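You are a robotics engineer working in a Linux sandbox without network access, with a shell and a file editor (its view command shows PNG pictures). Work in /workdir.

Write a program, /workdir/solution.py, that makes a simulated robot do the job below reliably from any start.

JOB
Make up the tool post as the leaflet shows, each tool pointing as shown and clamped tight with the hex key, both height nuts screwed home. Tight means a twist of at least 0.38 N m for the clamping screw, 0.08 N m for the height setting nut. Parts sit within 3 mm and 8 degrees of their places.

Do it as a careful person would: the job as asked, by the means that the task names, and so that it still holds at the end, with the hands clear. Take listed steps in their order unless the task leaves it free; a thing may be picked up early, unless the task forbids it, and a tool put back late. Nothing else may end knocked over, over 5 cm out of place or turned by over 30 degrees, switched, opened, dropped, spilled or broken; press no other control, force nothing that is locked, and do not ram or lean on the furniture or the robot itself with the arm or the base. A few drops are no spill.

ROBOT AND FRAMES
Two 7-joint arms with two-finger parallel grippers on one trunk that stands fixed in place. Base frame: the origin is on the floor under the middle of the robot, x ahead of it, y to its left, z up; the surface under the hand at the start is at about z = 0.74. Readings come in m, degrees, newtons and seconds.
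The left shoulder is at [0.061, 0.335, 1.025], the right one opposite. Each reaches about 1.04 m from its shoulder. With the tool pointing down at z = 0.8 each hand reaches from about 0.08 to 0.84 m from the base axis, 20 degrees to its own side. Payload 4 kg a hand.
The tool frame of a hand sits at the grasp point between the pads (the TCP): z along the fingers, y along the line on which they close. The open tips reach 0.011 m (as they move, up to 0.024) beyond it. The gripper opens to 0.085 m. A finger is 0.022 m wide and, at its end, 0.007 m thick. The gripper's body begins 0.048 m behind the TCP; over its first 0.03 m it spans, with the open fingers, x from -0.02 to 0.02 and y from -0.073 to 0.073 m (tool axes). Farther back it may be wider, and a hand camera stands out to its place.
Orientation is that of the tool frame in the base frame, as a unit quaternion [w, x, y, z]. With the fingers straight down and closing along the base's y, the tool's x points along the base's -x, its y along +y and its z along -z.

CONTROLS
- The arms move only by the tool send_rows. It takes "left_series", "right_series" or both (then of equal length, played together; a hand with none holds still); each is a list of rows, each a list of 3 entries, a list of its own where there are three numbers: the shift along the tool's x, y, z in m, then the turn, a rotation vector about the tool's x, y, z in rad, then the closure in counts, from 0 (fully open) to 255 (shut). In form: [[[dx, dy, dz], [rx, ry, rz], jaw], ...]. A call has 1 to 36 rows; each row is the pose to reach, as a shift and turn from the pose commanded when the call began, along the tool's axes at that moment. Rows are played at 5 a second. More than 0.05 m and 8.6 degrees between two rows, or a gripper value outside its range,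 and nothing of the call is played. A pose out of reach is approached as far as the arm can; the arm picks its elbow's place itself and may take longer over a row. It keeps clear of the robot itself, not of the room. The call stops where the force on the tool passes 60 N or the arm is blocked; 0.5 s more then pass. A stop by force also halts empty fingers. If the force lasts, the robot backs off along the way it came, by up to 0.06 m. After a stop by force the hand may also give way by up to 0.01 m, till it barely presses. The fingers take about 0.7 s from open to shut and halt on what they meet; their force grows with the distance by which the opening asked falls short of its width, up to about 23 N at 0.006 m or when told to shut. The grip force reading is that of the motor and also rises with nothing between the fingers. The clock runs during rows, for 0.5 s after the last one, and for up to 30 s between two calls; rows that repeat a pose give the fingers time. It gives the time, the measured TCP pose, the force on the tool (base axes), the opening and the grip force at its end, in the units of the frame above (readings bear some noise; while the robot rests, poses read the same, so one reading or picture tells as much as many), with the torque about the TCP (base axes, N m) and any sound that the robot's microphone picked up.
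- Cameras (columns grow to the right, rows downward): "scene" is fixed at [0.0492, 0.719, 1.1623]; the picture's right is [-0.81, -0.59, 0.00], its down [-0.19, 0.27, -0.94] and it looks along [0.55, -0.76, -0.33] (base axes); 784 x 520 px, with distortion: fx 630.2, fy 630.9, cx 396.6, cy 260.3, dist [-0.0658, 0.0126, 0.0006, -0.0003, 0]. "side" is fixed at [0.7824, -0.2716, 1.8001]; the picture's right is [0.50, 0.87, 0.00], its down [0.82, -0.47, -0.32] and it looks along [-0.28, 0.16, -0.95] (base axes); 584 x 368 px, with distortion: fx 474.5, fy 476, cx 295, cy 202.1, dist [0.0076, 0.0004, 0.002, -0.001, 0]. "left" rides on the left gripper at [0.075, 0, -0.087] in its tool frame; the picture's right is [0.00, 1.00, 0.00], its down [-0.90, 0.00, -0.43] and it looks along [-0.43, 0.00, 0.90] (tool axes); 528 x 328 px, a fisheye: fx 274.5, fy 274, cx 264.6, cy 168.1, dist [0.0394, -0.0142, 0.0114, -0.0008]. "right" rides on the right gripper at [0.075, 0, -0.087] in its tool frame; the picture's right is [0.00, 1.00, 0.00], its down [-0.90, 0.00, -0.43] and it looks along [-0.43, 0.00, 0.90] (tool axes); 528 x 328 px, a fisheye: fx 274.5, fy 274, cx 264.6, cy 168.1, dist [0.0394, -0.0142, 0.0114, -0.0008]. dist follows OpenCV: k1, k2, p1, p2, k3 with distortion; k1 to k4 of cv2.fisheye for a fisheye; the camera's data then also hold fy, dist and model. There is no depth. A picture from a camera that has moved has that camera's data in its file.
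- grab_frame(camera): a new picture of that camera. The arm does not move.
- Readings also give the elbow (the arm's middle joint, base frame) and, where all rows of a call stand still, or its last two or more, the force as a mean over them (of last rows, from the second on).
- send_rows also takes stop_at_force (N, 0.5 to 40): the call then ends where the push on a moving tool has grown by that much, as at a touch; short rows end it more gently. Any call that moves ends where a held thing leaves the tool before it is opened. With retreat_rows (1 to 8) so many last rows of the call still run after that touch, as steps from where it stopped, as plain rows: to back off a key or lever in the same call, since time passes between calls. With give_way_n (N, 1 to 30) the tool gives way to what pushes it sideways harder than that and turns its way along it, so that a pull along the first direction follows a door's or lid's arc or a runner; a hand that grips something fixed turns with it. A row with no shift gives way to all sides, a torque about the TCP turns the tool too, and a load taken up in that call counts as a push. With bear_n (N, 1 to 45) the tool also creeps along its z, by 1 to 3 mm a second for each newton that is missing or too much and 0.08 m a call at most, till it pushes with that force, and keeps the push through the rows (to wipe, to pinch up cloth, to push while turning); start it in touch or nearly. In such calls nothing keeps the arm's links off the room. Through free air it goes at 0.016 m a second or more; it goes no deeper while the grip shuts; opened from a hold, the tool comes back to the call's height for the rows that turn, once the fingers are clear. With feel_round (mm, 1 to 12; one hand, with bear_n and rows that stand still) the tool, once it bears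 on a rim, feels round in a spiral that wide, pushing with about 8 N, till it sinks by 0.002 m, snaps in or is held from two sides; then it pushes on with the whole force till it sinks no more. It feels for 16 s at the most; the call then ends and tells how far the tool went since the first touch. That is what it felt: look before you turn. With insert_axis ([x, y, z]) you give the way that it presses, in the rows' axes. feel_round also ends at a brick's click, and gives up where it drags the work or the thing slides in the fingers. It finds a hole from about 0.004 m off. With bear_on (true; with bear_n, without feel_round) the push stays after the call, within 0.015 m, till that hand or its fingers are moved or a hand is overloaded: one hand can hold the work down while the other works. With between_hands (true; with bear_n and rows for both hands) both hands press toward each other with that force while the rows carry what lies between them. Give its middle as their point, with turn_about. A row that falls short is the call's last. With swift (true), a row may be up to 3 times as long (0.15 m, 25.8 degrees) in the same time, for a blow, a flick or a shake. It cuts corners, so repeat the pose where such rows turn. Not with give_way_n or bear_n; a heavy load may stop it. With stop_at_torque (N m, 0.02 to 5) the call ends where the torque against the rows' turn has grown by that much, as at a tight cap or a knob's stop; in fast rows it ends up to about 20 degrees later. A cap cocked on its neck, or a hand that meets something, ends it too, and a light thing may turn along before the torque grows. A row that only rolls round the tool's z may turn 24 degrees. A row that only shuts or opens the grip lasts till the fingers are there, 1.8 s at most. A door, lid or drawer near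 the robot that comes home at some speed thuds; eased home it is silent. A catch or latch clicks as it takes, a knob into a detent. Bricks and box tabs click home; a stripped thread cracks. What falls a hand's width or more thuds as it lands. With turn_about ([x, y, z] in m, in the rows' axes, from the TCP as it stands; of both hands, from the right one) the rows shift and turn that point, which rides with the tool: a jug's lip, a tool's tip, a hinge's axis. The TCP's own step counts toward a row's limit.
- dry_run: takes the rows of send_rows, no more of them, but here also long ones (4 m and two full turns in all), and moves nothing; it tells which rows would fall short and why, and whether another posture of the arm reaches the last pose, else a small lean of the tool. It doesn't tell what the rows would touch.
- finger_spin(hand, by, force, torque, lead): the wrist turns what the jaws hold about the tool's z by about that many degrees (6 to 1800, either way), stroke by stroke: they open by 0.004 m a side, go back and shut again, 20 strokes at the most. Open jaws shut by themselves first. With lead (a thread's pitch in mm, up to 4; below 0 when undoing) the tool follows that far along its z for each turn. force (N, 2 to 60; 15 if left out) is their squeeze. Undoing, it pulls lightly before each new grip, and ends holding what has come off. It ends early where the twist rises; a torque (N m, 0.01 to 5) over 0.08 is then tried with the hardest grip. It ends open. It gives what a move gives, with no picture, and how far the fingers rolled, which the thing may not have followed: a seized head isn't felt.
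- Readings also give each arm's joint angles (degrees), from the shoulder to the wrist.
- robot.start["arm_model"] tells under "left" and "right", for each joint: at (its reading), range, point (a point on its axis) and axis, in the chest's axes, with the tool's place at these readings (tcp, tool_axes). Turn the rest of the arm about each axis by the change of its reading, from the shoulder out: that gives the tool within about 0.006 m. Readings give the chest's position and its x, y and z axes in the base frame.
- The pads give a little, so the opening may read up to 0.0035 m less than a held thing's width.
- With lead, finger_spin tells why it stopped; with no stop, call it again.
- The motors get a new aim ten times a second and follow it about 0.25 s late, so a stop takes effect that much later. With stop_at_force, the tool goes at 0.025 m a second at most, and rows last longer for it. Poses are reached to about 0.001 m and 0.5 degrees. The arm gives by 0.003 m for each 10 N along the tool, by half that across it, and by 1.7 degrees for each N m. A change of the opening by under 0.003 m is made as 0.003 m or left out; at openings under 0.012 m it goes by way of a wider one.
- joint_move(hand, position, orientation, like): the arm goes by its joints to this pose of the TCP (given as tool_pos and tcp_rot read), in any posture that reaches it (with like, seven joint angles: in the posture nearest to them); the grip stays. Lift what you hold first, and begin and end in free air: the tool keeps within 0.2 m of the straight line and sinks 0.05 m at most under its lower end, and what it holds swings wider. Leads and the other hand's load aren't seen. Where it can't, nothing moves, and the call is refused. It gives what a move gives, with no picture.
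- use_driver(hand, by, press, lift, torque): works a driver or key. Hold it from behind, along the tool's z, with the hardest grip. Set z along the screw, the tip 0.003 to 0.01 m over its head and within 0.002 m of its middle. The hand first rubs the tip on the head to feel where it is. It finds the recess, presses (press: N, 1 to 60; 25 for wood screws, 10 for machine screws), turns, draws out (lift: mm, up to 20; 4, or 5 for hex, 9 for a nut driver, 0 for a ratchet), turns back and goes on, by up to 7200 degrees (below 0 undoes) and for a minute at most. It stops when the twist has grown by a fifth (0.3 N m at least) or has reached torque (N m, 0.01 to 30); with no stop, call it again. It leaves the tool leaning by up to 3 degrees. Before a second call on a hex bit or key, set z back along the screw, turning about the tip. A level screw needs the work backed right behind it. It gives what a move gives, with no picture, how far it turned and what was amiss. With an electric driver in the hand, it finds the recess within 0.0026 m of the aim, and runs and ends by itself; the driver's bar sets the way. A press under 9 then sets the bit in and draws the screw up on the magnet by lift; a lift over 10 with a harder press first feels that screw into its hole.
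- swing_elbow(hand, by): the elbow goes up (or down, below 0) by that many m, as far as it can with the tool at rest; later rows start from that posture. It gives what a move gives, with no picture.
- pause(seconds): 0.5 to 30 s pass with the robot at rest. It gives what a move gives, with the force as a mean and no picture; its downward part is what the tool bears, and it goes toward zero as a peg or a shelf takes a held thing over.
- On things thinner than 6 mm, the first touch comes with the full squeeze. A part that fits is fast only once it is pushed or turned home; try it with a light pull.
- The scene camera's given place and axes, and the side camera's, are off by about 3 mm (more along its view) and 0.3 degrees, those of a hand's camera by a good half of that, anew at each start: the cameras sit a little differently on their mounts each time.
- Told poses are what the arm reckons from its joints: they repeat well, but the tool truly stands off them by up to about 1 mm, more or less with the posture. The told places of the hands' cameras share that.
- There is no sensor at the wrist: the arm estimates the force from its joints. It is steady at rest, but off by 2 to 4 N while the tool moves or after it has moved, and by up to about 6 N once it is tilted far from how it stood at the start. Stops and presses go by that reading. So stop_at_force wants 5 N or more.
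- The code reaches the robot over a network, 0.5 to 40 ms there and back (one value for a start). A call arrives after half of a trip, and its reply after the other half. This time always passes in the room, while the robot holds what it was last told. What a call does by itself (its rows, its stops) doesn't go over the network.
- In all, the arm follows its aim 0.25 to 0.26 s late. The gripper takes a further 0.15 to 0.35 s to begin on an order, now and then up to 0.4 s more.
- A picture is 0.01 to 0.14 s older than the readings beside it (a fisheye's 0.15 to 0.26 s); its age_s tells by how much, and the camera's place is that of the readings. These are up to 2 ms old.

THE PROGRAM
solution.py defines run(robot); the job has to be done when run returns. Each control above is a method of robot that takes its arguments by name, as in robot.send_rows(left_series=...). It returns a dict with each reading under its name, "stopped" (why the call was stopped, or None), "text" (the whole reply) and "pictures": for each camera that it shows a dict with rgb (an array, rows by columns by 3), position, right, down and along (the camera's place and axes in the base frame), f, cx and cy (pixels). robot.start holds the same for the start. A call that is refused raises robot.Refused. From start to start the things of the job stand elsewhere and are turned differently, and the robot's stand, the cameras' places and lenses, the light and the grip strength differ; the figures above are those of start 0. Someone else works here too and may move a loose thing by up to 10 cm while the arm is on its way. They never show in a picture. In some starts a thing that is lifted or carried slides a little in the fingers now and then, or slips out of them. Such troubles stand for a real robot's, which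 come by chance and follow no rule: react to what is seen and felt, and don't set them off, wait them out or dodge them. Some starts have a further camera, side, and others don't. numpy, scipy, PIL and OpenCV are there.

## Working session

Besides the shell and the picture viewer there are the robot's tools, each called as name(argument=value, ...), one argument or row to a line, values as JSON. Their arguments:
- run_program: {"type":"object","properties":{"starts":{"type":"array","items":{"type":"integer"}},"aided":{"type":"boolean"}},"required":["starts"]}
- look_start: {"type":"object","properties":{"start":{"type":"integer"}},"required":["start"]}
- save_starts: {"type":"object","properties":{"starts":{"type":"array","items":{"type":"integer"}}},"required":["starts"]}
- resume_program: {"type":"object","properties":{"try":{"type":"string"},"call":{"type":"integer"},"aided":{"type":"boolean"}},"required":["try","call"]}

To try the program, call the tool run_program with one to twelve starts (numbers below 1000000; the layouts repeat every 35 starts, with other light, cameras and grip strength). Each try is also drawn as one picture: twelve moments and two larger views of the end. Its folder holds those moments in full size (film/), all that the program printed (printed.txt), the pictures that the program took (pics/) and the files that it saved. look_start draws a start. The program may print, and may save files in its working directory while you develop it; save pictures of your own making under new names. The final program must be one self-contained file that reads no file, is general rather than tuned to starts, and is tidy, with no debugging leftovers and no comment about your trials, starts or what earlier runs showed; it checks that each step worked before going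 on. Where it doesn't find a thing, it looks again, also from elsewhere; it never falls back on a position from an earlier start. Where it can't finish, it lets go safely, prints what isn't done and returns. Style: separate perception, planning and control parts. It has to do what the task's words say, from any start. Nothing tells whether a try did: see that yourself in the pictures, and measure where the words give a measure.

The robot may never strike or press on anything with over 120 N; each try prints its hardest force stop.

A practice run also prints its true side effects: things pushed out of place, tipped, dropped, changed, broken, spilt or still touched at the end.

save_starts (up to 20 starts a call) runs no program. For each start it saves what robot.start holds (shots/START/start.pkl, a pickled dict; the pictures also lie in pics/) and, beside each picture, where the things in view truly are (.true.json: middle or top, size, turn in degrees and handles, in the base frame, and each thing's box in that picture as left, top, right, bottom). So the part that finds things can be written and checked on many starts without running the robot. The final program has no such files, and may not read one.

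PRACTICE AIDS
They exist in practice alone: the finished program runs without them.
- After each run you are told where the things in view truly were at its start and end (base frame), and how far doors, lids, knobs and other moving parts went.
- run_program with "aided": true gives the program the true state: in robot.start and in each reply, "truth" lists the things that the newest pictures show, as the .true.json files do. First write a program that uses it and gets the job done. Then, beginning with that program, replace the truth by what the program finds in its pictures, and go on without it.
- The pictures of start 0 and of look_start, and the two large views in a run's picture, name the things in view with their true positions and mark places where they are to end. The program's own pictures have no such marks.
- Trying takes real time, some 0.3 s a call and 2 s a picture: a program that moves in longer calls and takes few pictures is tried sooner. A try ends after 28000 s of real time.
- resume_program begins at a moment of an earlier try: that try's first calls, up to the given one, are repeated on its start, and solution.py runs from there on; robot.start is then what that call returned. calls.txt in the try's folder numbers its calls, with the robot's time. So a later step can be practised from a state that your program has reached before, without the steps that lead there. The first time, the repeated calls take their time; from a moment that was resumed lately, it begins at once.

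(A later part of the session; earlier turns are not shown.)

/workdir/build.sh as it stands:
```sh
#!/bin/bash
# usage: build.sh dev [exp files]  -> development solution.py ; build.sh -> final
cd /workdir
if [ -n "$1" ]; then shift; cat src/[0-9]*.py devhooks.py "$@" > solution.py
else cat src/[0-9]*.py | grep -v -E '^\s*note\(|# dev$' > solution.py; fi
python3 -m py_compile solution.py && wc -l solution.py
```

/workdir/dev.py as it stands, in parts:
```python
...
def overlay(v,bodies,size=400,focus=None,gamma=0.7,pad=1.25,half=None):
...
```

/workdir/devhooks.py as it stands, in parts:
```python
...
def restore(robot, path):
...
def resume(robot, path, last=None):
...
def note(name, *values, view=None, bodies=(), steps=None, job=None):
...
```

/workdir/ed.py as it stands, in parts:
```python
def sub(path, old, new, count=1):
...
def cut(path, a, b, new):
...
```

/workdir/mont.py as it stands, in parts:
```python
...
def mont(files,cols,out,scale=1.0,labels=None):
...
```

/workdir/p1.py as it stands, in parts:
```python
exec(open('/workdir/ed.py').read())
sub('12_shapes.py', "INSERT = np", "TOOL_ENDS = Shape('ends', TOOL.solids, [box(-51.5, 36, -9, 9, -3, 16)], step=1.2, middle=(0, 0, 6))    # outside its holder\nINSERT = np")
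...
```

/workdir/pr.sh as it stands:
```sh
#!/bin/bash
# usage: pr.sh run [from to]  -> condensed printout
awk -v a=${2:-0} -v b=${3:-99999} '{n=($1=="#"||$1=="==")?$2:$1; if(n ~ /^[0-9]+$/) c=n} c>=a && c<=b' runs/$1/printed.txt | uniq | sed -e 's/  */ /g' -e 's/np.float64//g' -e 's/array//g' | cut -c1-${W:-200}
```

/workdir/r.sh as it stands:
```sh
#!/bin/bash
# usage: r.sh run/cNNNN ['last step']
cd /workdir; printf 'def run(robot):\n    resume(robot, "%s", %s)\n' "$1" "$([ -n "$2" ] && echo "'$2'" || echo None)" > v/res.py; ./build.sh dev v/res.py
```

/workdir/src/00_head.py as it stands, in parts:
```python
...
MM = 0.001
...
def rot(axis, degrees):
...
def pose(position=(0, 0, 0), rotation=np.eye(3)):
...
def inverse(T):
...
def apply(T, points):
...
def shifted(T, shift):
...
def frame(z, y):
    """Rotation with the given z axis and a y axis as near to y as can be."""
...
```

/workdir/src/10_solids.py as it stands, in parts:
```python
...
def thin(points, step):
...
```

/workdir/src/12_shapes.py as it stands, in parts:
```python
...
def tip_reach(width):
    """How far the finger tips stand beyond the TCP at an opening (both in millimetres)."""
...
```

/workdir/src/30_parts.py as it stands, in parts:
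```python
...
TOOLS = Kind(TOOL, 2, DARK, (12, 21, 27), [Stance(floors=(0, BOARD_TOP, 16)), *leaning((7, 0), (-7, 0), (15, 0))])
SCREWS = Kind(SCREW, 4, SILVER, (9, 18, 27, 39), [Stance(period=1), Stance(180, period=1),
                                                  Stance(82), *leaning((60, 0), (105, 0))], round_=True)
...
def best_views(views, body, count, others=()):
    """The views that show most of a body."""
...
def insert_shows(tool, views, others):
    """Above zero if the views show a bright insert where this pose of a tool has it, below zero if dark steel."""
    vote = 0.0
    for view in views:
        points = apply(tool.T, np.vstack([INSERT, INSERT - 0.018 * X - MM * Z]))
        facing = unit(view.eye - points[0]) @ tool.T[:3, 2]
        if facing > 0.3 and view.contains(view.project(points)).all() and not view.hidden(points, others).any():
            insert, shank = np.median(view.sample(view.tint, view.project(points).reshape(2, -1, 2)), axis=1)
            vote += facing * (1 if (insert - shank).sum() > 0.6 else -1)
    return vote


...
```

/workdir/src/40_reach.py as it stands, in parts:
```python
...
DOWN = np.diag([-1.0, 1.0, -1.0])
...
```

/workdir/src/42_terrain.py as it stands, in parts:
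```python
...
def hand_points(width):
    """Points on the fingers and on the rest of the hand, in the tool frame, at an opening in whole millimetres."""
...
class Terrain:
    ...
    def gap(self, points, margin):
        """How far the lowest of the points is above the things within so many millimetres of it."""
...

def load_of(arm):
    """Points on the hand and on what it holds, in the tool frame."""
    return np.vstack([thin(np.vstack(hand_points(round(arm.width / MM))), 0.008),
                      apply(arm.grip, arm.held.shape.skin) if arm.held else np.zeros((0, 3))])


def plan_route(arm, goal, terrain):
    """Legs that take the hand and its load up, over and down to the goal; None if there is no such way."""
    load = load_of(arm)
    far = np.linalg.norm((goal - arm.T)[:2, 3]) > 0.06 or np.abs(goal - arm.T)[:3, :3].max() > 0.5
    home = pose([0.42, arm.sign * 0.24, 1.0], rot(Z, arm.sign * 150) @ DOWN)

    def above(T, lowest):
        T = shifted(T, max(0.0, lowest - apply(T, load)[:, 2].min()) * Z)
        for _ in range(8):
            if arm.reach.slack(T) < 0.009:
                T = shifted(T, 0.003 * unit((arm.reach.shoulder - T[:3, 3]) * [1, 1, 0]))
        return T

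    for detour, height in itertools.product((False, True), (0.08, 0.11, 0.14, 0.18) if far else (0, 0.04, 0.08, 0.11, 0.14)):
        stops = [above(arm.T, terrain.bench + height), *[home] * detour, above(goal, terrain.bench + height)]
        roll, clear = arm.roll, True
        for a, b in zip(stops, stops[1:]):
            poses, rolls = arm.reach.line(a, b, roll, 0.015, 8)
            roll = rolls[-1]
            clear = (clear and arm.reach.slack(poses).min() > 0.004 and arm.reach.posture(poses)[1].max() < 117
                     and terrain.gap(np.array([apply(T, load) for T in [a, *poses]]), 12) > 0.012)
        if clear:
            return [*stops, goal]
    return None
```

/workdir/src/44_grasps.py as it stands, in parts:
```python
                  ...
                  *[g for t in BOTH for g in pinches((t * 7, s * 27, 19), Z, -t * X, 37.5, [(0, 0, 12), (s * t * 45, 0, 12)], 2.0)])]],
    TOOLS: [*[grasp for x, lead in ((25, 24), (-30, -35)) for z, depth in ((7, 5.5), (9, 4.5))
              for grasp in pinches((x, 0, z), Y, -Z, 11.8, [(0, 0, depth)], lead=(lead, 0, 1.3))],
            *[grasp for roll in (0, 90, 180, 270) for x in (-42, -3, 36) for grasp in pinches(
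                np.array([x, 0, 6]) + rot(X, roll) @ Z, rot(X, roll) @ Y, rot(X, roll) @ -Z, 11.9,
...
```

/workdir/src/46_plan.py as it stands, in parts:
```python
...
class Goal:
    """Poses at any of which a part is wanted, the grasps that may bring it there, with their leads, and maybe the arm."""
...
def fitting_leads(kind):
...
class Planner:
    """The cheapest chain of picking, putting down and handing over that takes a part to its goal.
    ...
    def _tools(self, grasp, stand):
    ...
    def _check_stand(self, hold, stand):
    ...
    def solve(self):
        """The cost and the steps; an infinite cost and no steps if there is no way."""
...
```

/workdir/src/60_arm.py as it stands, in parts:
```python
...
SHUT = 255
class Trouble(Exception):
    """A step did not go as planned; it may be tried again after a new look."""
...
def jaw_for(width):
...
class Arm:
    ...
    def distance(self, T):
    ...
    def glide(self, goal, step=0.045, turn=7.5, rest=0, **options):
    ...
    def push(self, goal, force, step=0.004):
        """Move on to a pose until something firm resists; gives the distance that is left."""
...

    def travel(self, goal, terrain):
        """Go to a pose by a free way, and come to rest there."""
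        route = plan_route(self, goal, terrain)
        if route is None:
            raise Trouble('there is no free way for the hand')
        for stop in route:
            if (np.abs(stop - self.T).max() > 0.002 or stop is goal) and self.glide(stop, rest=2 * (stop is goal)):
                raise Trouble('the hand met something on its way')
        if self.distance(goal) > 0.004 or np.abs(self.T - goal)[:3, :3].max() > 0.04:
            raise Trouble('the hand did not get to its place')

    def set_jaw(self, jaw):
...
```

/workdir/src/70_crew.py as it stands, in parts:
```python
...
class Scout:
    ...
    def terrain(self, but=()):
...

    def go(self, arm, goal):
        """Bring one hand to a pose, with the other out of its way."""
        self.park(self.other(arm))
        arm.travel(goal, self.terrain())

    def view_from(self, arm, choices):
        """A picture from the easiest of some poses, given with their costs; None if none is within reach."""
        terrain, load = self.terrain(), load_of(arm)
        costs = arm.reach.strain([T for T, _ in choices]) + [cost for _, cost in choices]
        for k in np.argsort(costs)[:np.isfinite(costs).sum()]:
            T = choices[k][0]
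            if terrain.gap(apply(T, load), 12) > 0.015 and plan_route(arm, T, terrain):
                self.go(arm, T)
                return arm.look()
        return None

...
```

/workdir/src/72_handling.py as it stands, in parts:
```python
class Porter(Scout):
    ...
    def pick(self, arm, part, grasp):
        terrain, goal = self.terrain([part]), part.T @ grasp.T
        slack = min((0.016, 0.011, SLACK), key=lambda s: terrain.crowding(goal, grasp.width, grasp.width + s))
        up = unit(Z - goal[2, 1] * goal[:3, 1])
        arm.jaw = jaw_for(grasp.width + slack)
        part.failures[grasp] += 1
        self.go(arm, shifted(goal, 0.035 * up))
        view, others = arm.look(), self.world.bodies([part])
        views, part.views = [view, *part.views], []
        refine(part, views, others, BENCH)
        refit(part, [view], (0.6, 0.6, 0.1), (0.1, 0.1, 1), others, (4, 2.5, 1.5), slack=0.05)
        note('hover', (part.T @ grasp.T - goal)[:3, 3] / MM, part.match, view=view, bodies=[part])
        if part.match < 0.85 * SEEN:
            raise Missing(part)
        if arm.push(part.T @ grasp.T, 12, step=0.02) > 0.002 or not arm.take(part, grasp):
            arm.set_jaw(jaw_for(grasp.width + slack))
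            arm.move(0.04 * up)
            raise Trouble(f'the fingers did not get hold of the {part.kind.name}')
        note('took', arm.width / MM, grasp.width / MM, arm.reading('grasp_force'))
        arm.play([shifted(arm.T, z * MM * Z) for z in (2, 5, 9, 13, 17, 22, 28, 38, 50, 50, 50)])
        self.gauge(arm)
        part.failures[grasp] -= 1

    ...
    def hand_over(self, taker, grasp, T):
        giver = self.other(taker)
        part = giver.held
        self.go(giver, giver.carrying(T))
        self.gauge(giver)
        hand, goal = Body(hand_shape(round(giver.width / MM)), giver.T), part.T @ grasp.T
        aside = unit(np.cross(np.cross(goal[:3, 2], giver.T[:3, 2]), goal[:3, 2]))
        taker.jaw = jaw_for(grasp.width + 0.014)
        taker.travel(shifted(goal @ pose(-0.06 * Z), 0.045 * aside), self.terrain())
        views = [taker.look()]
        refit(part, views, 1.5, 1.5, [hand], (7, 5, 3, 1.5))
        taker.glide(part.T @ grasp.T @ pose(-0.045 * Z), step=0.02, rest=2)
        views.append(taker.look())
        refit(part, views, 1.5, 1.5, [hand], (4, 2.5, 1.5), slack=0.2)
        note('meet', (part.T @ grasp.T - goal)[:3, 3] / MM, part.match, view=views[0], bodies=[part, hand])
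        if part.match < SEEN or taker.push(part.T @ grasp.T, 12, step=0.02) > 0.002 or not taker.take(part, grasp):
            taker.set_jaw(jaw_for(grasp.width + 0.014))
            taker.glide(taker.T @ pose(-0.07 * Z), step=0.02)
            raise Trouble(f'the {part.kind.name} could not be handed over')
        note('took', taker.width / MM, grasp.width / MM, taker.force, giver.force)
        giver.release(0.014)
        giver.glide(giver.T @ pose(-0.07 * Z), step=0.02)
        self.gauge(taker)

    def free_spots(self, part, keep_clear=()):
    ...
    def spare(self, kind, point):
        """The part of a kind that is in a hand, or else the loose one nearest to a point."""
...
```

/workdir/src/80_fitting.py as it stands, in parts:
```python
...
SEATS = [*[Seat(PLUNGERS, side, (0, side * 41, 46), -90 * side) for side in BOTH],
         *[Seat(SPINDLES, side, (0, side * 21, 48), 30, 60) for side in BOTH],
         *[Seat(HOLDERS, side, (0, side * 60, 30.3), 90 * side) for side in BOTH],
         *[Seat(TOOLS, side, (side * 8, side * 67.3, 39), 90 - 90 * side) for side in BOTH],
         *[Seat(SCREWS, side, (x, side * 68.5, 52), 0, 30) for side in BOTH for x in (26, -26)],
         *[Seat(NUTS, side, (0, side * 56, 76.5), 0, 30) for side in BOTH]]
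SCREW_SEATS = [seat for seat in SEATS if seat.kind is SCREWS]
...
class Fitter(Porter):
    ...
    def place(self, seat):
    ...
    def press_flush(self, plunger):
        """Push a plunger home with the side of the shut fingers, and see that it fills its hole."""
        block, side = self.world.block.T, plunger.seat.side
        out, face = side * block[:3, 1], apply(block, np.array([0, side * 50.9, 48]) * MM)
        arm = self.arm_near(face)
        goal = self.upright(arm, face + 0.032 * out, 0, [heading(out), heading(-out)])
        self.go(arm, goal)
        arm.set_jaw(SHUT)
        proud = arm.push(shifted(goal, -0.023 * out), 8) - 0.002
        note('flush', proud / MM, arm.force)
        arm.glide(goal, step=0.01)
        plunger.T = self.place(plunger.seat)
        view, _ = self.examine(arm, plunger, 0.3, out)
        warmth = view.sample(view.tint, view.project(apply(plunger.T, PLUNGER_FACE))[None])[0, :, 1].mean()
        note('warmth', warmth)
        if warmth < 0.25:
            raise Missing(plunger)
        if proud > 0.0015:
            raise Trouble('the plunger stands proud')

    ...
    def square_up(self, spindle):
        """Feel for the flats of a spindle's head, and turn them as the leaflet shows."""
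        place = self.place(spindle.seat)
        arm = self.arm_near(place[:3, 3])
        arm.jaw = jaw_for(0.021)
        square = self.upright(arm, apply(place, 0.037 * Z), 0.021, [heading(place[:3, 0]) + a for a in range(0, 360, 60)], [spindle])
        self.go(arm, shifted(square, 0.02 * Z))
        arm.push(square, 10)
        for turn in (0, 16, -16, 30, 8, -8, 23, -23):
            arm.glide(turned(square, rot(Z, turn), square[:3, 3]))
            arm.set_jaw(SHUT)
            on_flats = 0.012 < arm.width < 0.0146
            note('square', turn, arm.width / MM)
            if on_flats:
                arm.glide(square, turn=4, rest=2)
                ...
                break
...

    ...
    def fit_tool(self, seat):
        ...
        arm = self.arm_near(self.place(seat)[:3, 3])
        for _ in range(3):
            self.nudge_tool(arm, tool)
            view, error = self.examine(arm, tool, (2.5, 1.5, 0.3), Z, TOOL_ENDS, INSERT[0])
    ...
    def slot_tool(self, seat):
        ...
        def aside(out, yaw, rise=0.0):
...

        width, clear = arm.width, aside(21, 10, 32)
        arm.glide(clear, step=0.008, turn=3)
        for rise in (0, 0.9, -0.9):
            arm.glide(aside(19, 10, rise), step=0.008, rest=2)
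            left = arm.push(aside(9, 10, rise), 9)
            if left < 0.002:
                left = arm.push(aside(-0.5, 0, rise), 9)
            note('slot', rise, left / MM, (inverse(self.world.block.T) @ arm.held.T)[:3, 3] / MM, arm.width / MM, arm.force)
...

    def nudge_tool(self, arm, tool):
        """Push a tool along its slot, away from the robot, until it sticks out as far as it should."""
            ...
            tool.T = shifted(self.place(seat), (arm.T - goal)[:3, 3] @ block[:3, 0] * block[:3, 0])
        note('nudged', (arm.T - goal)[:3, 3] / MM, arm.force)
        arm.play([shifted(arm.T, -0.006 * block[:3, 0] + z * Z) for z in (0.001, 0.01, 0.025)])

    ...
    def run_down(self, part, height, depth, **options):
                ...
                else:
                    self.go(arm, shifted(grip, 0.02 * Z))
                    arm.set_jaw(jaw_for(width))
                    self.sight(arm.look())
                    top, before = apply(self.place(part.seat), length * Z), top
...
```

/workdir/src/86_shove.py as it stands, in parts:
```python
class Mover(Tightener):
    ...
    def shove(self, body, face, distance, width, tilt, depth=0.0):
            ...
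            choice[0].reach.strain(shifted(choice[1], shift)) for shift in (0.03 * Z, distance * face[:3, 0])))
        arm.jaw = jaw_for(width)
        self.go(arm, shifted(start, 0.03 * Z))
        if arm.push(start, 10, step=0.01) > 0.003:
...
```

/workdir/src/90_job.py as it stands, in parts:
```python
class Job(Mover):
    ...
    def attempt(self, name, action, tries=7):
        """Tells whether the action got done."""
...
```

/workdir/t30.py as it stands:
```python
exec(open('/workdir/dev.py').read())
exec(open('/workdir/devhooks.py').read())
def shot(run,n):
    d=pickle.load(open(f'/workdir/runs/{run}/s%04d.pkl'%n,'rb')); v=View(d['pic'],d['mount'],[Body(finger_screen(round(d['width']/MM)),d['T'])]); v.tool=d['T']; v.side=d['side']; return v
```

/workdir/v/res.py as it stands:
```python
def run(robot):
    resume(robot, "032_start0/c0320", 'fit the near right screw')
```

```bash
cd /workdir && cat > t31.py <<'EOF'
exec(open('/workdir/t30.py').read())
class Rb: pass
job=restore(None,'032_start0/c0320')
seat=[s for s in SEATS if s.kind is TOOLS][0]
part=job.spare(TOOLS, job.place(seat)[:3,3]+0.2*Y)
print(part.T)
leads={g: lead for g, lead in fitting_leads(TOOLS).items() if g.point[0] <0}
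P=Planner(job.arms, job.terrain([part]), part, Goal([job.place(seat)],leads), job.free_spots(part))
print(P.solve())
for h,(arm,g) in enumerate(P.holds):
    if g in leads:
        T=P._tools(g,1)[0]; f,hd=(apply(T,p) for p in hand_points(12)); f2,hd2=(apply(T,p) for p in hand_points(19))
        print(arm.side,g.point,P.strains[h,:2,0],P._check_stand(h,0)[0],P._check_stand(h,1)[0],P.terrain.gap(f,1),P.terrain.gap(hd,3),P.terrain.gap(f2,1),P.terrain.gap(hd2,3))
EOF
python3 t31.py
```

```text
[[ 0.43 -0.9  -0.01  0.68]
 [ 0.9   0.43  0.01  0.31]
 [-0.01 -0.02  1.    0.75]
 [ 0.    0.    0.    1.  ]]
(inf, [])
left [-0.03  0.    0.01] [0.04 0.54] 0.03755265425530983 inf 0.027797440946424 0.0007003697334823089 0.02793466820042989 -6.988019782760979e-05
left [-0.03  0.    0.01] [0.04 0.  ] 0.03709579836038237 inf 0.027797440946424 0.0011547120323880389 0.027934633426321742 -6.988019782760979e-05
left [-0.03  0.    0.01] [0.04 0.54] 0.03755075644732771 inf 0.030797427842478187 0.0037003566295364942 0.030934655096484076 0.0029301066982265755
left [-0.03  0.    0.01] [0.04 0.  ] 0.03709579836038237 inf 0.030797427842478187 0.004154698928442224 0.030934620322375928 0.0029301066982265755
right [-0.03  0.    0.01] [ inf 0.36] inf inf 0.027797440946424 0.0007003697334823089 0.02793466820042989 -6.988019782760979e-05
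right [-0.03  0.    0.01] [inf  0.] inf inf 0.027797440946424 0.0011547120323880389 0.027934633426321742 -6.988019782760979e-05
right [-0.03  0.    0.01] [ inf 0.36] inf inf 0.030797427842478187 0.0037003566295364942 0.030934655096484076 0.0029301066982265755
right [-0.03  0.    0.01] [inf  0.] inf inf 0.030797427842478187 0.004154698928442224 0.030934620322375928 0.0029301066982265755
```

```bash
cd /workdir && sed -i 's/((25, 24), (-30, -35))/((29, 25), (-34, -36))/; s/for x in (-42, -3, 36) for grasp/for x in (-42, -3, 38) for grasp/' src/44_grasps.py && sed -i 's/aside(21, 10, 32)/aside(21, 8, 32)/; s/aside(19, 10,/aside(19, 8,/g; s/aside(9, 10,/aside(9, 8,/' src/80_fitting.py && python3 t31.py | sed -n 5p | cut -c1-100; ./r.sh 032_start0/c0320 'fit the near right screw'
```

```text
(np.float64(1.4875079775010605), [Step(action='pick', arm=<__main__.Arm object at 0x7f6d9f25b0e0>, g
2615 solution.py
```

resume_program(
  try="032_start0",
  call=320,
  aided=true,
)

```text
start 0: the program ran to its end; ended at 1678 s after 851 calls; force stops 0; side effects: none; picture: runs/034_start0/film.png
truly, at the start (base frame, m): locking plunger middle [0.632, -0.467, 0.748], turned -72.0 degrees; cam spindle middle [0.452, -0.312, 0.762], turned 132.0 degrees; spare tool holder middle [0.464, -0.202, 0.773], turned 150.0 degrees; spare turning tool middle [0.689, -0.305, 0.755], turned 101.0 degrees; locking plunger middle [0.728, 0.095, 0.748], turned -130.0 degrees; cam spindle middle [0.58, 0.175, 0.773], turned -90.0 degrees; spare tool holder middle [0.521, 0.354, 0.768], turned 85.0 degrees; spare turning tool middle [0.676, 0.309, 0.755], turned 155.0 degrees; clamping screw middle [0.582, -0.258, 0.765], turned -89.0 degrees; clamping screw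 middle [0.595, -0.309, 0.754], turned 133.0 degrees; height setting nut middle [0.485, -0.386, 0.755], turned 1.0 degrees; clamping screw middle [0.58, 0.23, 0.765], turned -90.0 degrees; clamping screw middle [0.612, 0.281, 0.754], turned -158.0 degrees; height setting nut middle [0.645, 0.1, 0.755], turned 53.0 degrees; large hex key middle [0.482, -0.057, 0.759], turned -95.0 degrees; second holder board middle [0.605, 0.225, 0.759], turned -90.0 degrees
truly, at the end (base frame, m): cam spindle middle [0.655, -0.041, 0.81], turned 90.0 degrees; spare tool holder middle [0.655, -0.079, 0.798], turned -90.0 degrees; spare turning tool middle [0.643, -0.093, 0.786], turned -103.0 degrees; cam spindle middle [0.655, 0.001, 0.81], turned 150.0 degrees; spare tool holder middle [0.655, 0.04, 0.798], turned 90.0 degrees; spare turning tool middle [0.665, 0.047, 0.786], turned 90.0 degrees; clamping screw middle [0.582, -0.258, 0.765], turned -89.0 degrees; clamping screw middle [0.595, -0.309, 0.754], turned 133.0 degrees; height setting nut middle [0.485, -0.386, 0.755], turned 1.0 degrees; clamping screw middle [0.58, 0.23, 0.765], turned -90.0 degrees; clamping screw middle [0.612, 0.281, 0.754], turned -158.0 degrees; height setting nut middle [0.645, 0.1, 0.755], turned 53.0 degrees; first holder board middle [0.607, -0.253, 0.759], turned -89.0 degrees
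   374 hover [-0.2  -0.59  0.04] 0.73 TRUE [ 0.29  1.23 -0.45] yaw 101.0 11 tilt 0 0.1 
   376 took 12.0 11.8 22.4 
   378 gauge [ 0.01 -0.2   0.44] [-0.09  0.75  0.48] 0.6 TRUE [ 0.44  0.49 -1.04] yaw 101.0 11 tilt 3 1.0 
   378 plan tool 3.11 place r g1 tilt0
   382 block [ 0.01 -0.31  0.  ] 0.8 
   382 slid? 0.54 0.58 
   382 gauge [-0.36 -0.14  0.27] [0.31 0.55 0.25] 0.54 TRUE [-0.24  0.17 -1.7 ] yaw -90.0 179 tilt 3 1.6 
  # 384 612.5 send_rows ['stopped in row 6 (right hand): force'] [0.4 1.1 1.1]
  # 385 613.9 send_rows ['stopped in row 2 (right hand): force'] [-0.3  1.   1.1]
   385 bed 1.78 -0.29 [-0.3  1.   1.1] 
   390 slot 0 0.68 [-32.9  -66.06  40.02] 12.0 [ 1.2 -0.7 -0.4] 
   397 nudged [ 0.08 -0.55  1.03] [ 0.2 -0.2  0.2] 
   401 block [0.38 0.05 0.  ] 0.64 
   401 examine [ 3.97  0.29 -0.02] 0.31 TRUE [-9.47 -6.4   1.11] yaw -103.0 -180 tilt 0 0.1 
   401 insert shows 0.92 
   405 nudged [ 0.28 -0.09  0.22] [ 0.6 -0.3 -0.1] 
   409 block [-0.42  0.14  0.  ] 0.66 
   409 examine [ 3.55  0.28 -0.02] 0.29 TRUE [-7.56 -6.56  1.22] yaw -103.0 -180 tilt 0 0.2 
   409 insert shows 0.91 
fit the right tool: a tool is not where it should be
== 409 fit the right tool 1 t 648.8 wall 85 cpu 10
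   429 found [] {'tool': 1, 'screw': 1} 
   482 found [('screw', array([ 595.95, -309.42,  754.7 ]), np.float64(0.58))] {'tool': 1} 
   535 found [] {'tool': 1} 
fit the right tool: no tool is to be seen
== 535 fit the right tool 2 t 818.1 wall 235 cpu 63
   588 found [] {'tool': 1} 
   640 found [] {'tool': 1} 
fit the right tool: no tool is to be seen
== 640 fit the right tool 3 t 958.7 wall 333 cpu 95
   693 found [] {'tool': 1} 
   746 found [] {'tool': 1} 
   799 found [] {'tool': 1} 
fit the right tool: no tool is to be seen
== 799 fit the right tool 4 t 1177.8 wall 478 cpu 147
   853 found [] {'tool': 1} 
   905 found [] {'tool': 1} 
fit the right tool: no tool is to be seen
== 905 fit the right tool 5 t 1311.9 wall 569 cpu 178
   958 found [] {'tool': 1} 
   1011 found [] {'tool': 1} 
fit the right tool: no tool is to be seen
== 1011 fit the right tool 6 t 1453.4 wall 665 cpu 210
   1063 found [] {'tool': 1} 
   1116 found [] {'tool': 1} 
   1169 found [] {'tool': 1} 
fit the right tool: no tool is to be seen
== 1169 take the left hand away 0 t 1662.1 wall 820 cpu 260
== 1169 take the right hand away 0 t 1662.1 wall 820 cpu 260
Not done: fit the right tool, fit the far left screw, fit the near left screw, fit the far right screw, fit the near right screw
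```

```bash
cd /workdir && ./pr.sh 034_start0 320 372; cd runs/034_start0; ls *.jpg | head -20; cd ../..; python3 mont.py v/a.png 4 0.8 $(ls runs/034_start0/o*{gauge,examine}.jpg)
```

```text
== 320 fit the left tool 0 t 511.8 wall 0 cpu 1
 320 plan tool 1.49 pick l g6 tilt1 | place l g6 tilt0
 330 inspect tool [-0.44 -0.27 0.57] 0.76 TRUE [ 1.74 1.28 -0.44] yaw 155.0 64 tilt 0 0.1 
 330 plan tool 1.45 pick l g6 tilt0 | place l g6 tilt0
 334 hover [-0.2 -0.54 -0.02] 0.84 TRUE [ 2. 1.85 -0.25] yaw 155.0 65 tilt 0 0.1 
 336 took 12.0 11.8 23.4 
 338 gauge [-1.24 -1.65 -0. ] [-0.17 0.26 0.33] 0.74 TRUE [2.04 1.26 1.2 ] yaw 154.0 64 tilt 0 0.5 
 338 plan tool 1.04 place l g6 tilt0
 342 block [ 0.14 -0.15 0. ] 0.69 
 342 gauge [ 0.64 0.52 -0.05] [ 0.12 -0.32 0.08] 0.66 TRUE [ 0.34 -0.1 -0.13] yaw 89.0 -1 tilt 0 0.1 
 344 bed 1.18 0.4 [-1.5 -0.2 3.4] 
 349 slot 0 0.5 [-27.61 66.54 40.55] 12.0 [ 1.4 0.5 -3.7] 
 356 nudged [ 0.77 -0.38 0.66] [ 1.5 -1.4 -2.1] 
 361 block [-0.28 0.27 0. ] 0.7 
 361 examine [ 1.46 -0.03 0.05] 0.55 TRUE [ 0.64 -1.09 1.39] yaw 90.0 -1 tilt 0 0.8 
 361 insert shows 0.0 
== 361 fit the right tool 0 t 574.6 wall 44 cpu 5
 361 plan tool 3.67 pick r g1 tilt1 | place r g1 tilt0
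 370 inspect tool [-0.18 0.35 0. ] 0.68 TRUE [ 0.12 0.61 -0.46] yaw 101.0 11 tilt 0 0.0 
 370 plan tool 3.62 pick r g1 tilt0 | place r g1 tilt0
o0330_inspect.jpg
o0334_hover.jpg
o0338_gauge.jpg
o0342_block.jpg
o0342_gauge.jpg
o0361_block.jpg
o0361_examine.jpg
o0370_inspect.jpg
o0374_hover.jpg
o0378_gauge.jpg
o0382_block.jpg
o0382_gauge.jpg
o0401_block.jpg
o0401_examine.jpg
o0409_block.jpg
o0409_examine.jpg
```

View /workdir/v/a.png

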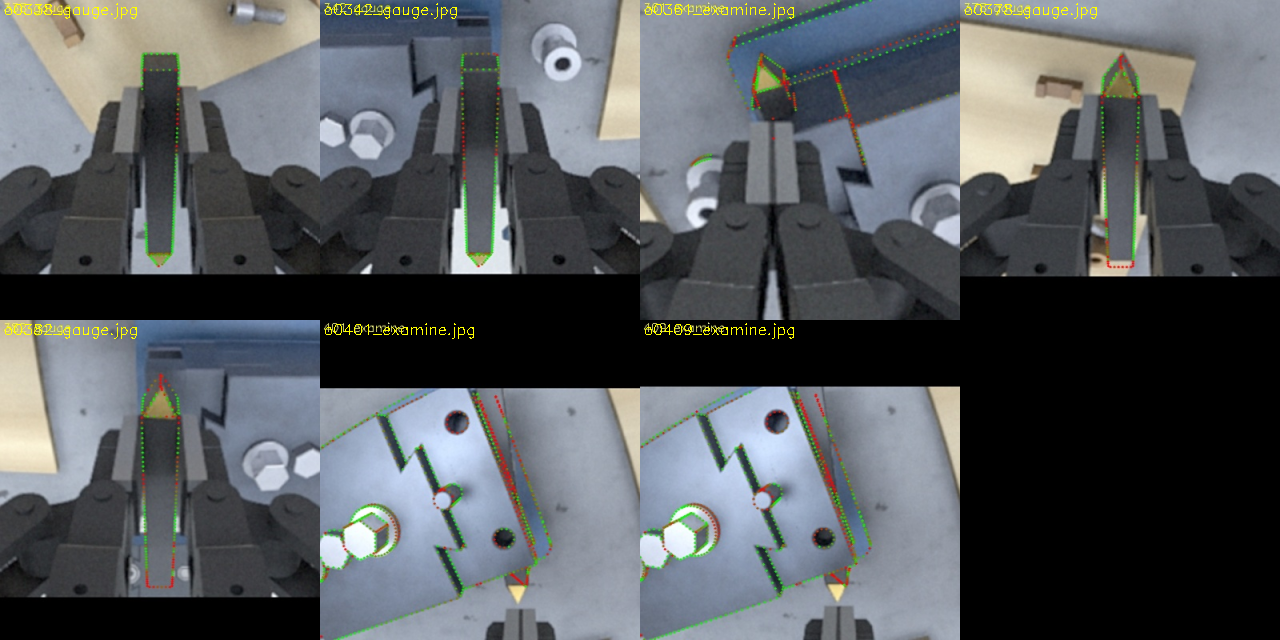

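```bash
cd /workdir && cat > p2.py <<'EOF'
exec(open('/workdir/ed.py').read())
sub('30_parts.py', "INSERT - 0.018 * X - MM * Z", "INSERT - 0.009 * X - MM * Z")
cut('42_terrain.py', "def load_of(arm)", "    far = np", '''def load_of(arm, width=None):
    """Points on the hand, also at a new opening, and on what it holds, in the tool frame."""
    hands = [points for w in {arm.width, width or 0.0} for points in hand_points(round(w / MM))]
    return np.vstack([thin(np.vstack(hands), 0.008), apply(arm.grip, arm.held.shape.skin) if arm.held else np.zeros((0, 3))])


def plan_route(arm, goal, terrain, width=None):
    """Legs that take the hand and its load up, over and down to the goal; None if there is no such way."""
    load = load_of(arm, width)
''')
cut('60_arm.py', "    def travel(", "        if self.distance(goal) > 0.004", '''    def travel(self, goal, terrain, width=None):
        """Go to a pose by a free way and come to rest there; once up, the fingers take the given opening."""
        route = plan_route(self, goal, terrain, width)
        if route is None:
            raise Trouble('there is no free way for the hand')
        for stop in route:
            if (np.abs(stop - self.T).max() > 0.002 or stop is goal) and self.glide(stop, rest=2 * (stop is goal)):
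                raise Trouble('the hand met something on its way')
            if width is not None:
                self.jaw = jaw_for(width)
        if width is not None and abs(self.width - width) > 0.002:
            self.set_jaw(self.jaw)
''')
sub('70_crew.py', '''    def go(self, arm, goal):''', '''    def go(self, arm, goal, width=None):''')
sub('70_crew.py', "        arm.travel(goal, self.terrain())\n\n    def view_from", "        arm.travel(goal, self.terrain(), width)\n\n    def view_from")
sub('70_crew.py', "        terrain, load = self.terrain(), load_of(arm)\n", "        width = None if arm.held else 0.08\n        terrain, load = self.terrain(), load_of(arm, width)\n")
sub('70_crew.py', "plan_route(arm, T, terrain):\n                self.go(arm, T)", "plan_route(arm, T, terrain, width):\n                self.go(arm, T, width)")
sub('72_handling.py', "        arm.jaw = jaw_for(grasp.width + slack)\n        part.failures[grasp] += 1\n        self.go(arm, shifted(goal, 0.035 * up))", "        part.failures[grasp] += 1\n        self.go(arm, shifted(goal, 0.035 * up), grasp.width + slack)")
sub('72_handling.py', "        taker.jaw = jaw_for(grasp.width + 0.014)\n        taker.travel(shifted(goal @ pose(-0.06 * Z), 0.045 * aside), self.terrain())", "        taker.travel(shifted(goal @ pose(-0.06 * Z), 0.045 * aside), self.terrain(), grasp.width + 0.014)")
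sub('72_handling.py', "        self.go(arm, goal)\n        arm.set_jaw(SHUT)\n        arm.push(shifted(goal, -0.019", "        self.go(arm, goal, 0.0)\n        arm.push(shifted(goal, -0.019")
sub('80_fitting.py', "        self.go(arm, goal)\n        arm.set_jaw(SHUT)\n        proud", "        self.go(arm, goal, 0.0)\n        proud")
sub('80_fitting.py', "        arm.jaw = jaw_for(0.021)\n", "")
sub('80_fitting.py', "self.go(arm, shifted(square, 0.02 * Z))", "self.go(arm, shifted(square, 0.02 * Z), 0.021)")
sub('80_fitting.py', "                    self.go(arm, shifted(grip, 0.02 * Z))\n                    arm.set_jaw(jaw_for(width))\n", "                    self.go(arm, shifted(grip, 0.02 * Z), width)\n")
sub('86_shove.py', "        arm.jaw = jaw_for(width)\n        self.go(arm, shifted(start, 0.03 * Z))", "        self.go(arm, shifted(start, 0.03 * Z), width)")
sub('80_fitting.py', "aside(-0.5, 0, rise)", "aside(-0.3, -0.7, rise)", 2)
cut('80_fitting.py', "    def nudge_tool(", "        note('nudged'", '''    def nudge_tool(self, arm, tool, beyond):
        """Push a tool along its slot, away from the robot, to its place or a little beyond.

        Its square end is pushed with the shut fingers; its point is caught in a gap between them.
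        """
        block, seat = self.world.block.T, tool.seat
        end, y, gap = (-46.0, 68.3, 0.0) if seat.side > 0 else (-56.8, -67.3, 0.005)
        behind = max(0.0, (seat.T - inverse(block) @ tool.T)[0, 3])
        edge = block @ pose(np.array([end, y, 44]) * MM + beyond * X, rot(Y, -10) @ DOWN) @ pose(np.array([11, 0, -tip_reach(0)]) * MM)
        goal, back = min([edge, edge @ pose(rotation=rot(Z, 180))], key=arm.reach.strain), -(behind + 0.011) * block[:3, 0]
        self.go(arm, shifted(goal, back + 0.02 * Z), gap)
        if arm.push(shifted(goal, back), 10, step=0.01) < 0.003:
            arm.push(goal, 10)
            tool.T = shifted(self.place(seat), (arm.T - goal)[:3, 3] @ block[:3, 0] * block[:3, 0])
''')
sub('80_fitting.py', "note('nudged', (arm.T - goal)[:3, 3] / MM, arm.force)", "note('nudged', (arm.T - goal)[:3, 3] / MM, arm.force, arm.width / MM)")
sub('80_fitting.py', "-0.006 * block[:3, 0] + z * Z) for z in (0.001, 0.01, 0.025)", "-0.008 * block[:3, 0] + z * Z) for z in (0, 0.01, 0.025)")
sub('80_fitting.py', "        for _ in range(3):\n            self.nudge_tool(arm, tool)", "        for beyond in (-MM, 0.0, MM):\n            self.nudge_tool(arm, tool, beyond)")
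EOF
python3 p2.py; cat > r.sh <<'EOF'
#!/bin/bash
# usage: r.sh run/cNNNN ['last step'] [tries]
cd /workdir; printf 'Job.attempt.__defaults__ = (%s,)\ndef run(robot):\n    resume(robot, "%s", %s)\n' "${3:-2}" "$1" "$([ -n "$2" ] && echo "'$2'" || echo None)" > v/res.py; ./build.sh dev v/res.py
EOF
./r.sh 034_start0/c0361 'fit the near right screw'
```

```text
2616 solution.py
```

resume_program(
  try="034_start0",
  call=361,
  aided=true,
)

```text
start 0: the program ran to its end; ended at 1481 s after 237 calls; force stops 0; side effects: none; picture: runs/035_start0/film.png
truly, at the start (base frame, m): locking plunger middle [0.632, -0.467, 0.748], turned -72.0 degrees; cam spindle middle [0.452, -0.312, 0.762], turned 132.0 degrees; spare tool holder middle [0.464, -0.202, 0.773], turned 150.0 degrees; spare turning tool middle [0.689, -0.305, 0.755], turned 101.0 degrees; locking plunger middle [0.728, 0.095, 0.748], turned -130.0 degrees; cam spindle middle [0.58, 0.175, 0.773], turned -90.0 degrees; spare tool holder middle [0.521, 0.354, 0.768], turned 85.0 degrees; spare turning tool middle [0.676, 0.309, 0.755], turned 155.0 degrees; clamping screw middle [0.582, -0.258, 0.765], turned -89.0 degrees; clamping screw middle [0.595, -0.309, 0.754], turned 133.0 degrees; height setting nut middle [0.485, -0.386, 0.755], turned 1.0 degrees; clamping screw middle [0.58, 0.23, 0.765], turned -90.0 degrees; clamping screw middle [0.612, 0.281, 0.754], turned -158.0 degrees; height setting nut middle [0.645, 0.1, 0.755], turned 53.0 degrees; large hex key middle [0.482, -0.057, 0.759], turned -95.0 degrees; second holder board middle [0.605, 0.225, 0.759], turned -90.0 degrees
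truly, at the end (base frame, m): cam spindle middle [0.655, -0.041, 0.81], turned 90.0 degrees; spare tool holder middle [0.655, -0.08, 0.798], turned -90.0 degrees; spare turning tool middle [0.647, -0.088, 0.786], turned -89.0 degrees; cam spindle middle [0.655, 0.001, 0.81], turned 150.0 degrees; spare tool holder middle [0.655, 0.041, 0.798], turned 89.0 degrees; spare turning tool middle [0.665, 0.047, 0.786], turned 89.0 degrees; clamping screw middle [0.681, -0.089, 0.806], turned -48.0 degrees; clamping screw middle [0.596, -0.309, 0.754], turned 137.0 degrees; height setting nut middle [0.485, -0.386, 0.755], turned 1.0 degrees; clamping screw middle [0.629, 0.05, 0.806], turned -98.0 degrees; clamping screw middle [0.681, 0.049, 0.806], turned 127.0 degrees; height setting nut middle [0.645, 0.1, 0.755], turned 53.0 degrees; first holder board middle [0.607, -0.253, 0.759], turned -89.0 degrees
: force'] [0.1 0.  0.6]
  # 484 1066.0 send_rows ['stopped in row 3 (left hand): force'] [ 0.3 -0.5  0. ]
   484 height 2.33 [ 0.3 -0.5  0. ] 
   489 block [-0.15 -0.13 -0.  ] 0.73 
  # 491 1143.5 finger_spin ['fingers rolled: 624.0', 'strokes: 9', 'stopped: it turns too hard, or the strokes slip, at about 0.20 N m'] [ 2.5  1.3 -1.1]
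  # 495 1149.3 send_rows ['stopped in row 7 (left hand): force'] [ 0.6 -1.  -0.2]
  # 496 1150.5 send_rows ['stopped in row 2 (left hand): force'] [ 0.8 -0.8 -0.6]
   496 height 0.83 [ 0.8 -0.8 -0.6] 
== 497 fit the far right screw 0 t 1151.4 wall 326 cpu 16
   497 plan screw 0.24 pick r g1 tilt0 | place r g1 tilt0
   506 inspect screw [0.27 0.07 0.65] 0.78 TRUE [-0.17  0.23  0.17] yaw -89.0 1 tilt 0 0.0 
   506 plan screw 0.24 pick r g1 tilt0 | place r g1 tilt0
   510 hover [-0.4   0.57 -1.94] 0.82 TRUE [ 0.22 -0.34  2.11] yaw -89.0 -80 tilt 0 0.0 
   512 took 12.7 13.0 23.1 
   514 slid? 0.54 0.55 
   514 gauge [-0.81 -0.71 -0.16] [-0.16  0.    0.  ] 0.54 TRUE [-0.1  -0.66  1.84] yaw -90.0 -80 tilt 0 0.3 
   514 plan screw 0.03 place r g1 tilt0
   518 block [ 0.44 -0.64 -0.  ] 0.72 
   518 gauge [ 0.67 -0.25  0.12] [ 0.79  0.07 -0.  ] 0.61 TRUE [ 0.6  -0.4   1.74] yaw -70.0 -60 tilt 0 0.8 
   520 insert [ 25.87 -68.03  58.13] -0.37 
  # 522 1258.2 finger_spin ['fingers rolled: 980.0', 'strokes: 6'] [0.4 0.4 1.4]
  # 523 1329.7 finger_spin ['fingers rolled: 910.0', 'strokes: 6'] [-0.7 -0.6 -0.2]
  # 528 1337.3 send_rows ['stopped in row 7 (right hand): force'] [-0.5 -0.5  1.3]
  # 529 1338.8 send_rows ['stopped in row 3 (right hand): force'] [-0.6 -0.7  1.2]
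   529 height 1.31 [-0.6 -0.7  1.2] 
   534 block [ 0.16  0.25 -0.  ] 0.7 
  # 536 1398.5 finger_spin ['fingers rolled: 315.0', 'strokes: 6', 'stopped: it turns too hard, or the strokes slip, at about 0.18 N m'] [-0.5 -0.3  0.2]
  # 541 1405.3 send_rows ['stopped in row 7 (right hand): force'] [-0.2 -1.2  1.7]
   542 height 0.21 [-0.9 -1.2  7.8] 
== 543 fit the near right screw 0 t 1407.1 wall 482 cpu 20
   596 found [('screw', array([ 596.24, -309.61,  753.7 ]), np.float64(0.52))] {} 
   596 plan screw inf 
fit the near right screw: there is no way to take hold of the screw
== 596 fit the near right screw 1 t 1469.2 wall 531 cpu 34
   596 plan screw inf 
fit the near right screw: there is no way to take hold of the screw
== 596 take the left hand away 0 t 1469.2 wall 531 cpu 34
== 596 take the right hand away 0 t 1469.2 wall 531 cpu 34
Not done: fit the near right screw
```

```bash
cd /workdir && ./pr.sh 035_start0 375 497 | grep -v 'force'"'"']'; python3 mont.py v/a.png 6 0.55 $(ls runs/035_start0/o*{gauge,examine,hover,inspect}.jpg | sort)
```

```text
 376 took 12.0 11.8 22.5 
 378 gauge [-0.3 -0.69 0.08] [-0.25 0.18 -0.17] 0.66 TRUE [0.99 1.39 0.2 ] yaw 101.0 11 tilt 0 0.5 
 378 plan tool 3.11 place r g1 tilt0
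 382 block [ 0.04 -0.54 0. ] 0.75 
 382 slid? 0.56 0.65 
 382 gauge [-0.12 0. 0.1 ] [0.27 0.29 0.23] 0.56 TRUE [-0. 0.35 0.18] yaw -90.0 179 tilt 0 0.5 
 384 bed 1.34 -0.37 [-1.6 -1.3 8.4] 
 389 slot 0 0.69 [-32.65 -66.72 39.55] 12.0 [ 1. -1.3 0.7] 
 396 nudged [0.31 0.03 0.53] [-0.1 0.3 1.3] 4.7 
 400 block [0.18 0.54 0. ] 0.67 
 400 examine [-0.69 -1.5 -0.01] 0.73 TRUE [0.25 1.18 1.11] yaw -89.0 179 tilt 0 0.6 
 400 insert shows 0.91 
== 400 fit the far left screw 0 t 636.7 wall 61 cpu 6
 400 plan screw 1.61 pick l g4 tilt28 | place l g4 tilt52
 409 inspect screw [-0.06 0.18 0.28] 0.42 TRUE [-1.16 0.62 -1.84] yaw -158.0 -34 tilt 81 82.0 
 409 plan screw 1.64 pick l g8 tilt0 | place l g8 tilt82
 413 hover [0.43 0.04 0. ] 0.47 TRUE [-1.56 0.62 -1.84] yaw -158.0 139 tilt 81 82.0 
 415 took 12.7 13.0 23.1 
 417 gauge [-0.26 -0.77 -0.03] [-0.1 0.11 -1.39] 0.64 TRUE [-1.03 1.09 -2.29] yaw -158.0 140 tilt 80 81.9 
 417 plan screw 0.26 place l g8 tilt82
 421 block [ 0.26 -0.17 0. ] 0.54 
 421 gauge [-0.66 -0.39 0.03] [0.03 0.57 0.17] 0.71 TRUE [-0.43 -0.86 -0.2 ] yaw 107.0 90 tilt 2 1.1 
 423 insert [26.49 68.84 60.19] 1.69 
 428 block [-0.33 -0.58 0. ] 0.68 
 # 430 752.3 finger_spin ['fingers rolled: 940.0', 'strokes: 6'] [ 2.6 -0.5 -0.4]
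 # 431 823.3 finger_spin ['fingers rolled: 920.0', 'strokes: 6'] [ 1. -2. -0.8]
 437 height 1.85 [ 2. 0.1 -0.1] 
 441 block [-0.12 -0.11 0. ] 0.71 
 # 443 883.1 finger_spin ['fingers rolled: 329.0', 'strokes: 5', 'stopped: it turns too hard, or the strokes slip, at about 0.21 N m'] [ 3.3 -0.5 0.3]
 448 height 0.65 [-0.6 -0.1 4.7] 
== 449 fit the near left screw 0 t 890.3 wall 194 cpu 12
 449 plan screw 0.22 pick l g1 tilt0 | place l g1 tilt0
 456 inspect screw [-0.32 0.47 0.15] 0.76 TRUE [ 0.07 -0.94 0.14] yaw -90.0 0 tilt 0 0.0 
 456 plan screw 0.22 pick l g1 tilt0 | place l g1 tilt0
 460 hover [-0.05 -0.47 -0.02] 0.78 TRUE [ 0.12 -0.47 0.16] yaw -90.0 -32 tilt 0 0.0 
 462 took 13.2 13.0 22.7 
 464 gauge [ 0.48 -0.28 0.11] [ 0.07 -0.2 0. ] 0.7 TRUE [-0.66 -0.03 0.67] yaw -90.0 -32 tilt 0 0.2 
 464 plan screw 0.01 place l g1 tilt0
 468 block [-0.36 0.34 -0. ] 0.68 
 468 gauge [-0.41 -0.06 -0.13] [-0.09 0.04 -0. ] 0.65 TRUE [-0.51 0.04 0.24] yaw -119.0 -60 tilt 0 0.2 
 470 insert [-25.71 68.5 60.27] 1.77 
 475 block [ 0.21 0.2 -0. ] 0.73 
 # 477 985.8 finger_spin ['fingers rolled: 860.0', 'strokes: 6'] [ 1.2 -0.2 -1.2]
 # 478 1057.0 finger_spin ['fingers rolled: 900.0', 'strokes: 6'] [ 0.9 0.3 -1.4]
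 484 height 2.33 [ 0.3 -0.5 0. ] 
 489 block [-0.15 -0.13 -0. ] 0.73 
 # 491 1143.5 finger_spin ['fingers rolled: 624.0', 'strokes: 9', 'stopped: it turns too hard, or the strokes slip, at about 0.20 N m'] [ 2.5 1.3 -1.1]
 496 height 0.83 [ 0.8 -0.8 -0.6] 
== 497 fit the far right screw 0 t 1151.4 wall 326 cpu 16
 497 plan screw 0.24 pick r g1 tilt0 | place r g1 tilt0
```

View /workdir/v/a.png

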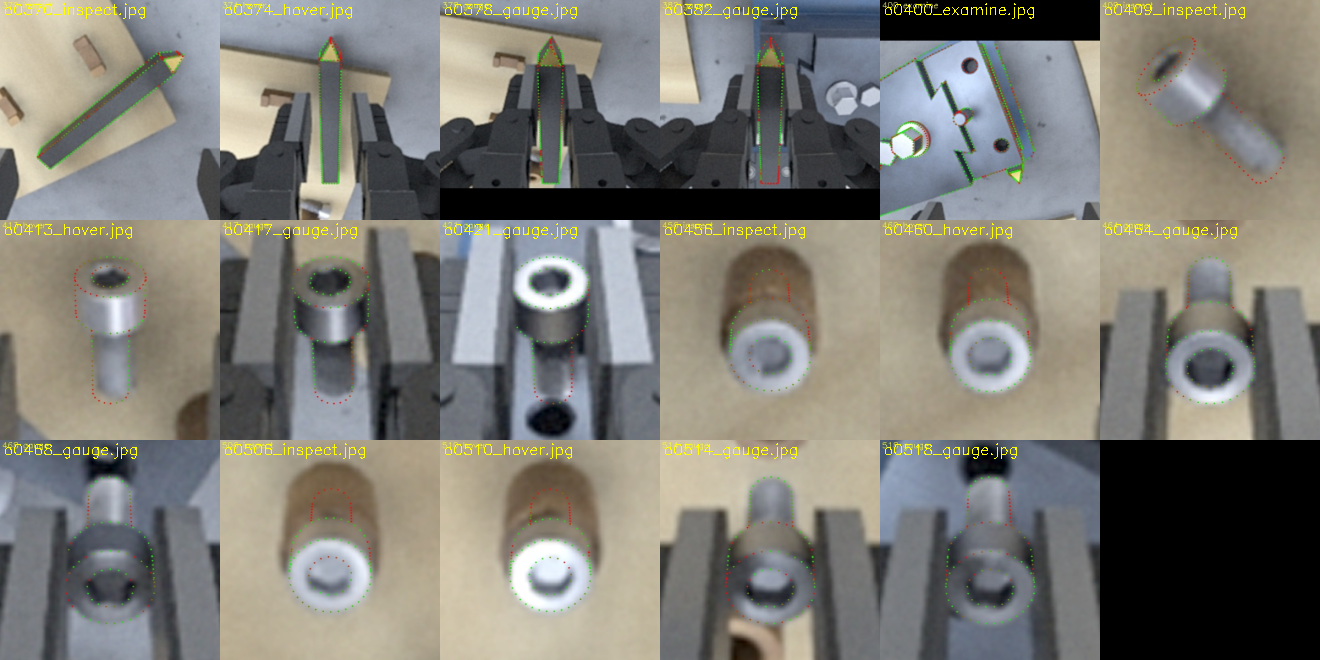

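```bash
cd /workdir && cat > t31.py <<'EOF'
exec(open('/workdir/t30.py').read())
job=restore(None,'035_start0/c0596')
seat=SCREW_SEATS[3]
part=job.spare(SCREWS, job.place(seat)[:3,3])
print(part.T)
P=Planner(job.arms, job.terrain([part]), part, Goal([shifted(job.world.block.T@T,.0085*Z) for T in seat.poses],fitting_leads(SCREWS)), job.free_spots(part))
print(P.solve())
for h,(arm,g) in enumerate(P.holds):
    if arm.side=='right':
        k=P.strains[h,0].argmin(); T=P._tools(g,0)[k]; f,hd=(apply(T,p) for p in hand_points(round(g.width/MM))); f2,hd2=(apply(T,p) for p in hand_points(round(g.width/MM)+7))
        print(h,g.point*1e3,P.strains[h,0,k],P._check_stand(h,0)[0],np.array([P.terrain.gap(f,1),P.terrain.gap(hd,3),P.terrain.gap(f2,1),P.terrain.gap(hd2,3)])*1e3)
vs=[shot('035_start0',int(f[-8:-4])) for f in sorted(glob.glob('runs/035_start0/s05[4-9]*.pkl'))]
vs=best_views(vs,part,3)
mont([overlay(v,[part]+job.world.fixtures,half=40) for v in vs],3,'v/a.png')
EOF
python3 t31.py
```

```text
[[-0.02  0.98 -0.19  0.6 ]
 [-0.14 -0.19 -0.97 -0.3 ]
 [-0.99  0.01  0.14  0.75]
 [ 0.    0.    0.    1.  ]]
(inf, [])
16 [ 0.  0. 26.] 6.201637337642456e-12 inf [-26.18 -66.81 -26.15 -66.81]
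17 [ 0.  0. 26.] 1.2426107771567799e-11 inf [-26.18 -66.81 -26.15 -66.81]
18 [ 0.  0. 24.] 6.201637337642456e-12 inf [-20.45  22.71 -20.34  22.83]
19 [ 0.  0. 24.] 0.26312668010509127 inf [-20.45  22.71 -20.34  22.83]
20 [ 0.  0. 24.] 6.201637337642457e-12 inf [-19.24  21.97 -18.77  22.34]
21 [ 0.  0. 24.] 0.06345839735454221 inf [-19.24  21.97 -18.77  23.26]
22 [ 0.  0. 24.] 0.0025000833875512504 inf [-18.83  19.08 -18.41  19.24]
23 [ 0.  0. 24.] 0.0025000833875512504 inf [-18.83  19.08 -18.72  19.24]
24 [ 0.  0. 24.] 6.201637337642456e-12 inf [-20.37  13.66 -20.2   13.82]
25 [ 0.  0. 24.] 6.201637337642456e-12 inf [-20.37  13.66 -20.2   15.16]
26 [0. 0. 8.] inf inf [ -28.29 -160.98  -28.4  -160.98]
27 [0. 0. 8.] inf inf [ -28.29 -162.95  -28.29 -162.95]
28 [0. 0. 8.] 0.26001597731136705 inf [-20.97   1.78 -20.96   1.79]
29 [0. 0. 8.] 6.201637337642456e-12 inf [-20.97   2.35 -20.96   4.72]
30 [ 0.  0. 14.] 0.2748828165800261 inf [-1.09 10.99 -0.94 10.87]
31 [ 0.  0. 14.] 0.8778041118625723 inf [-1.09 17.38 -0.94 18.71]
```

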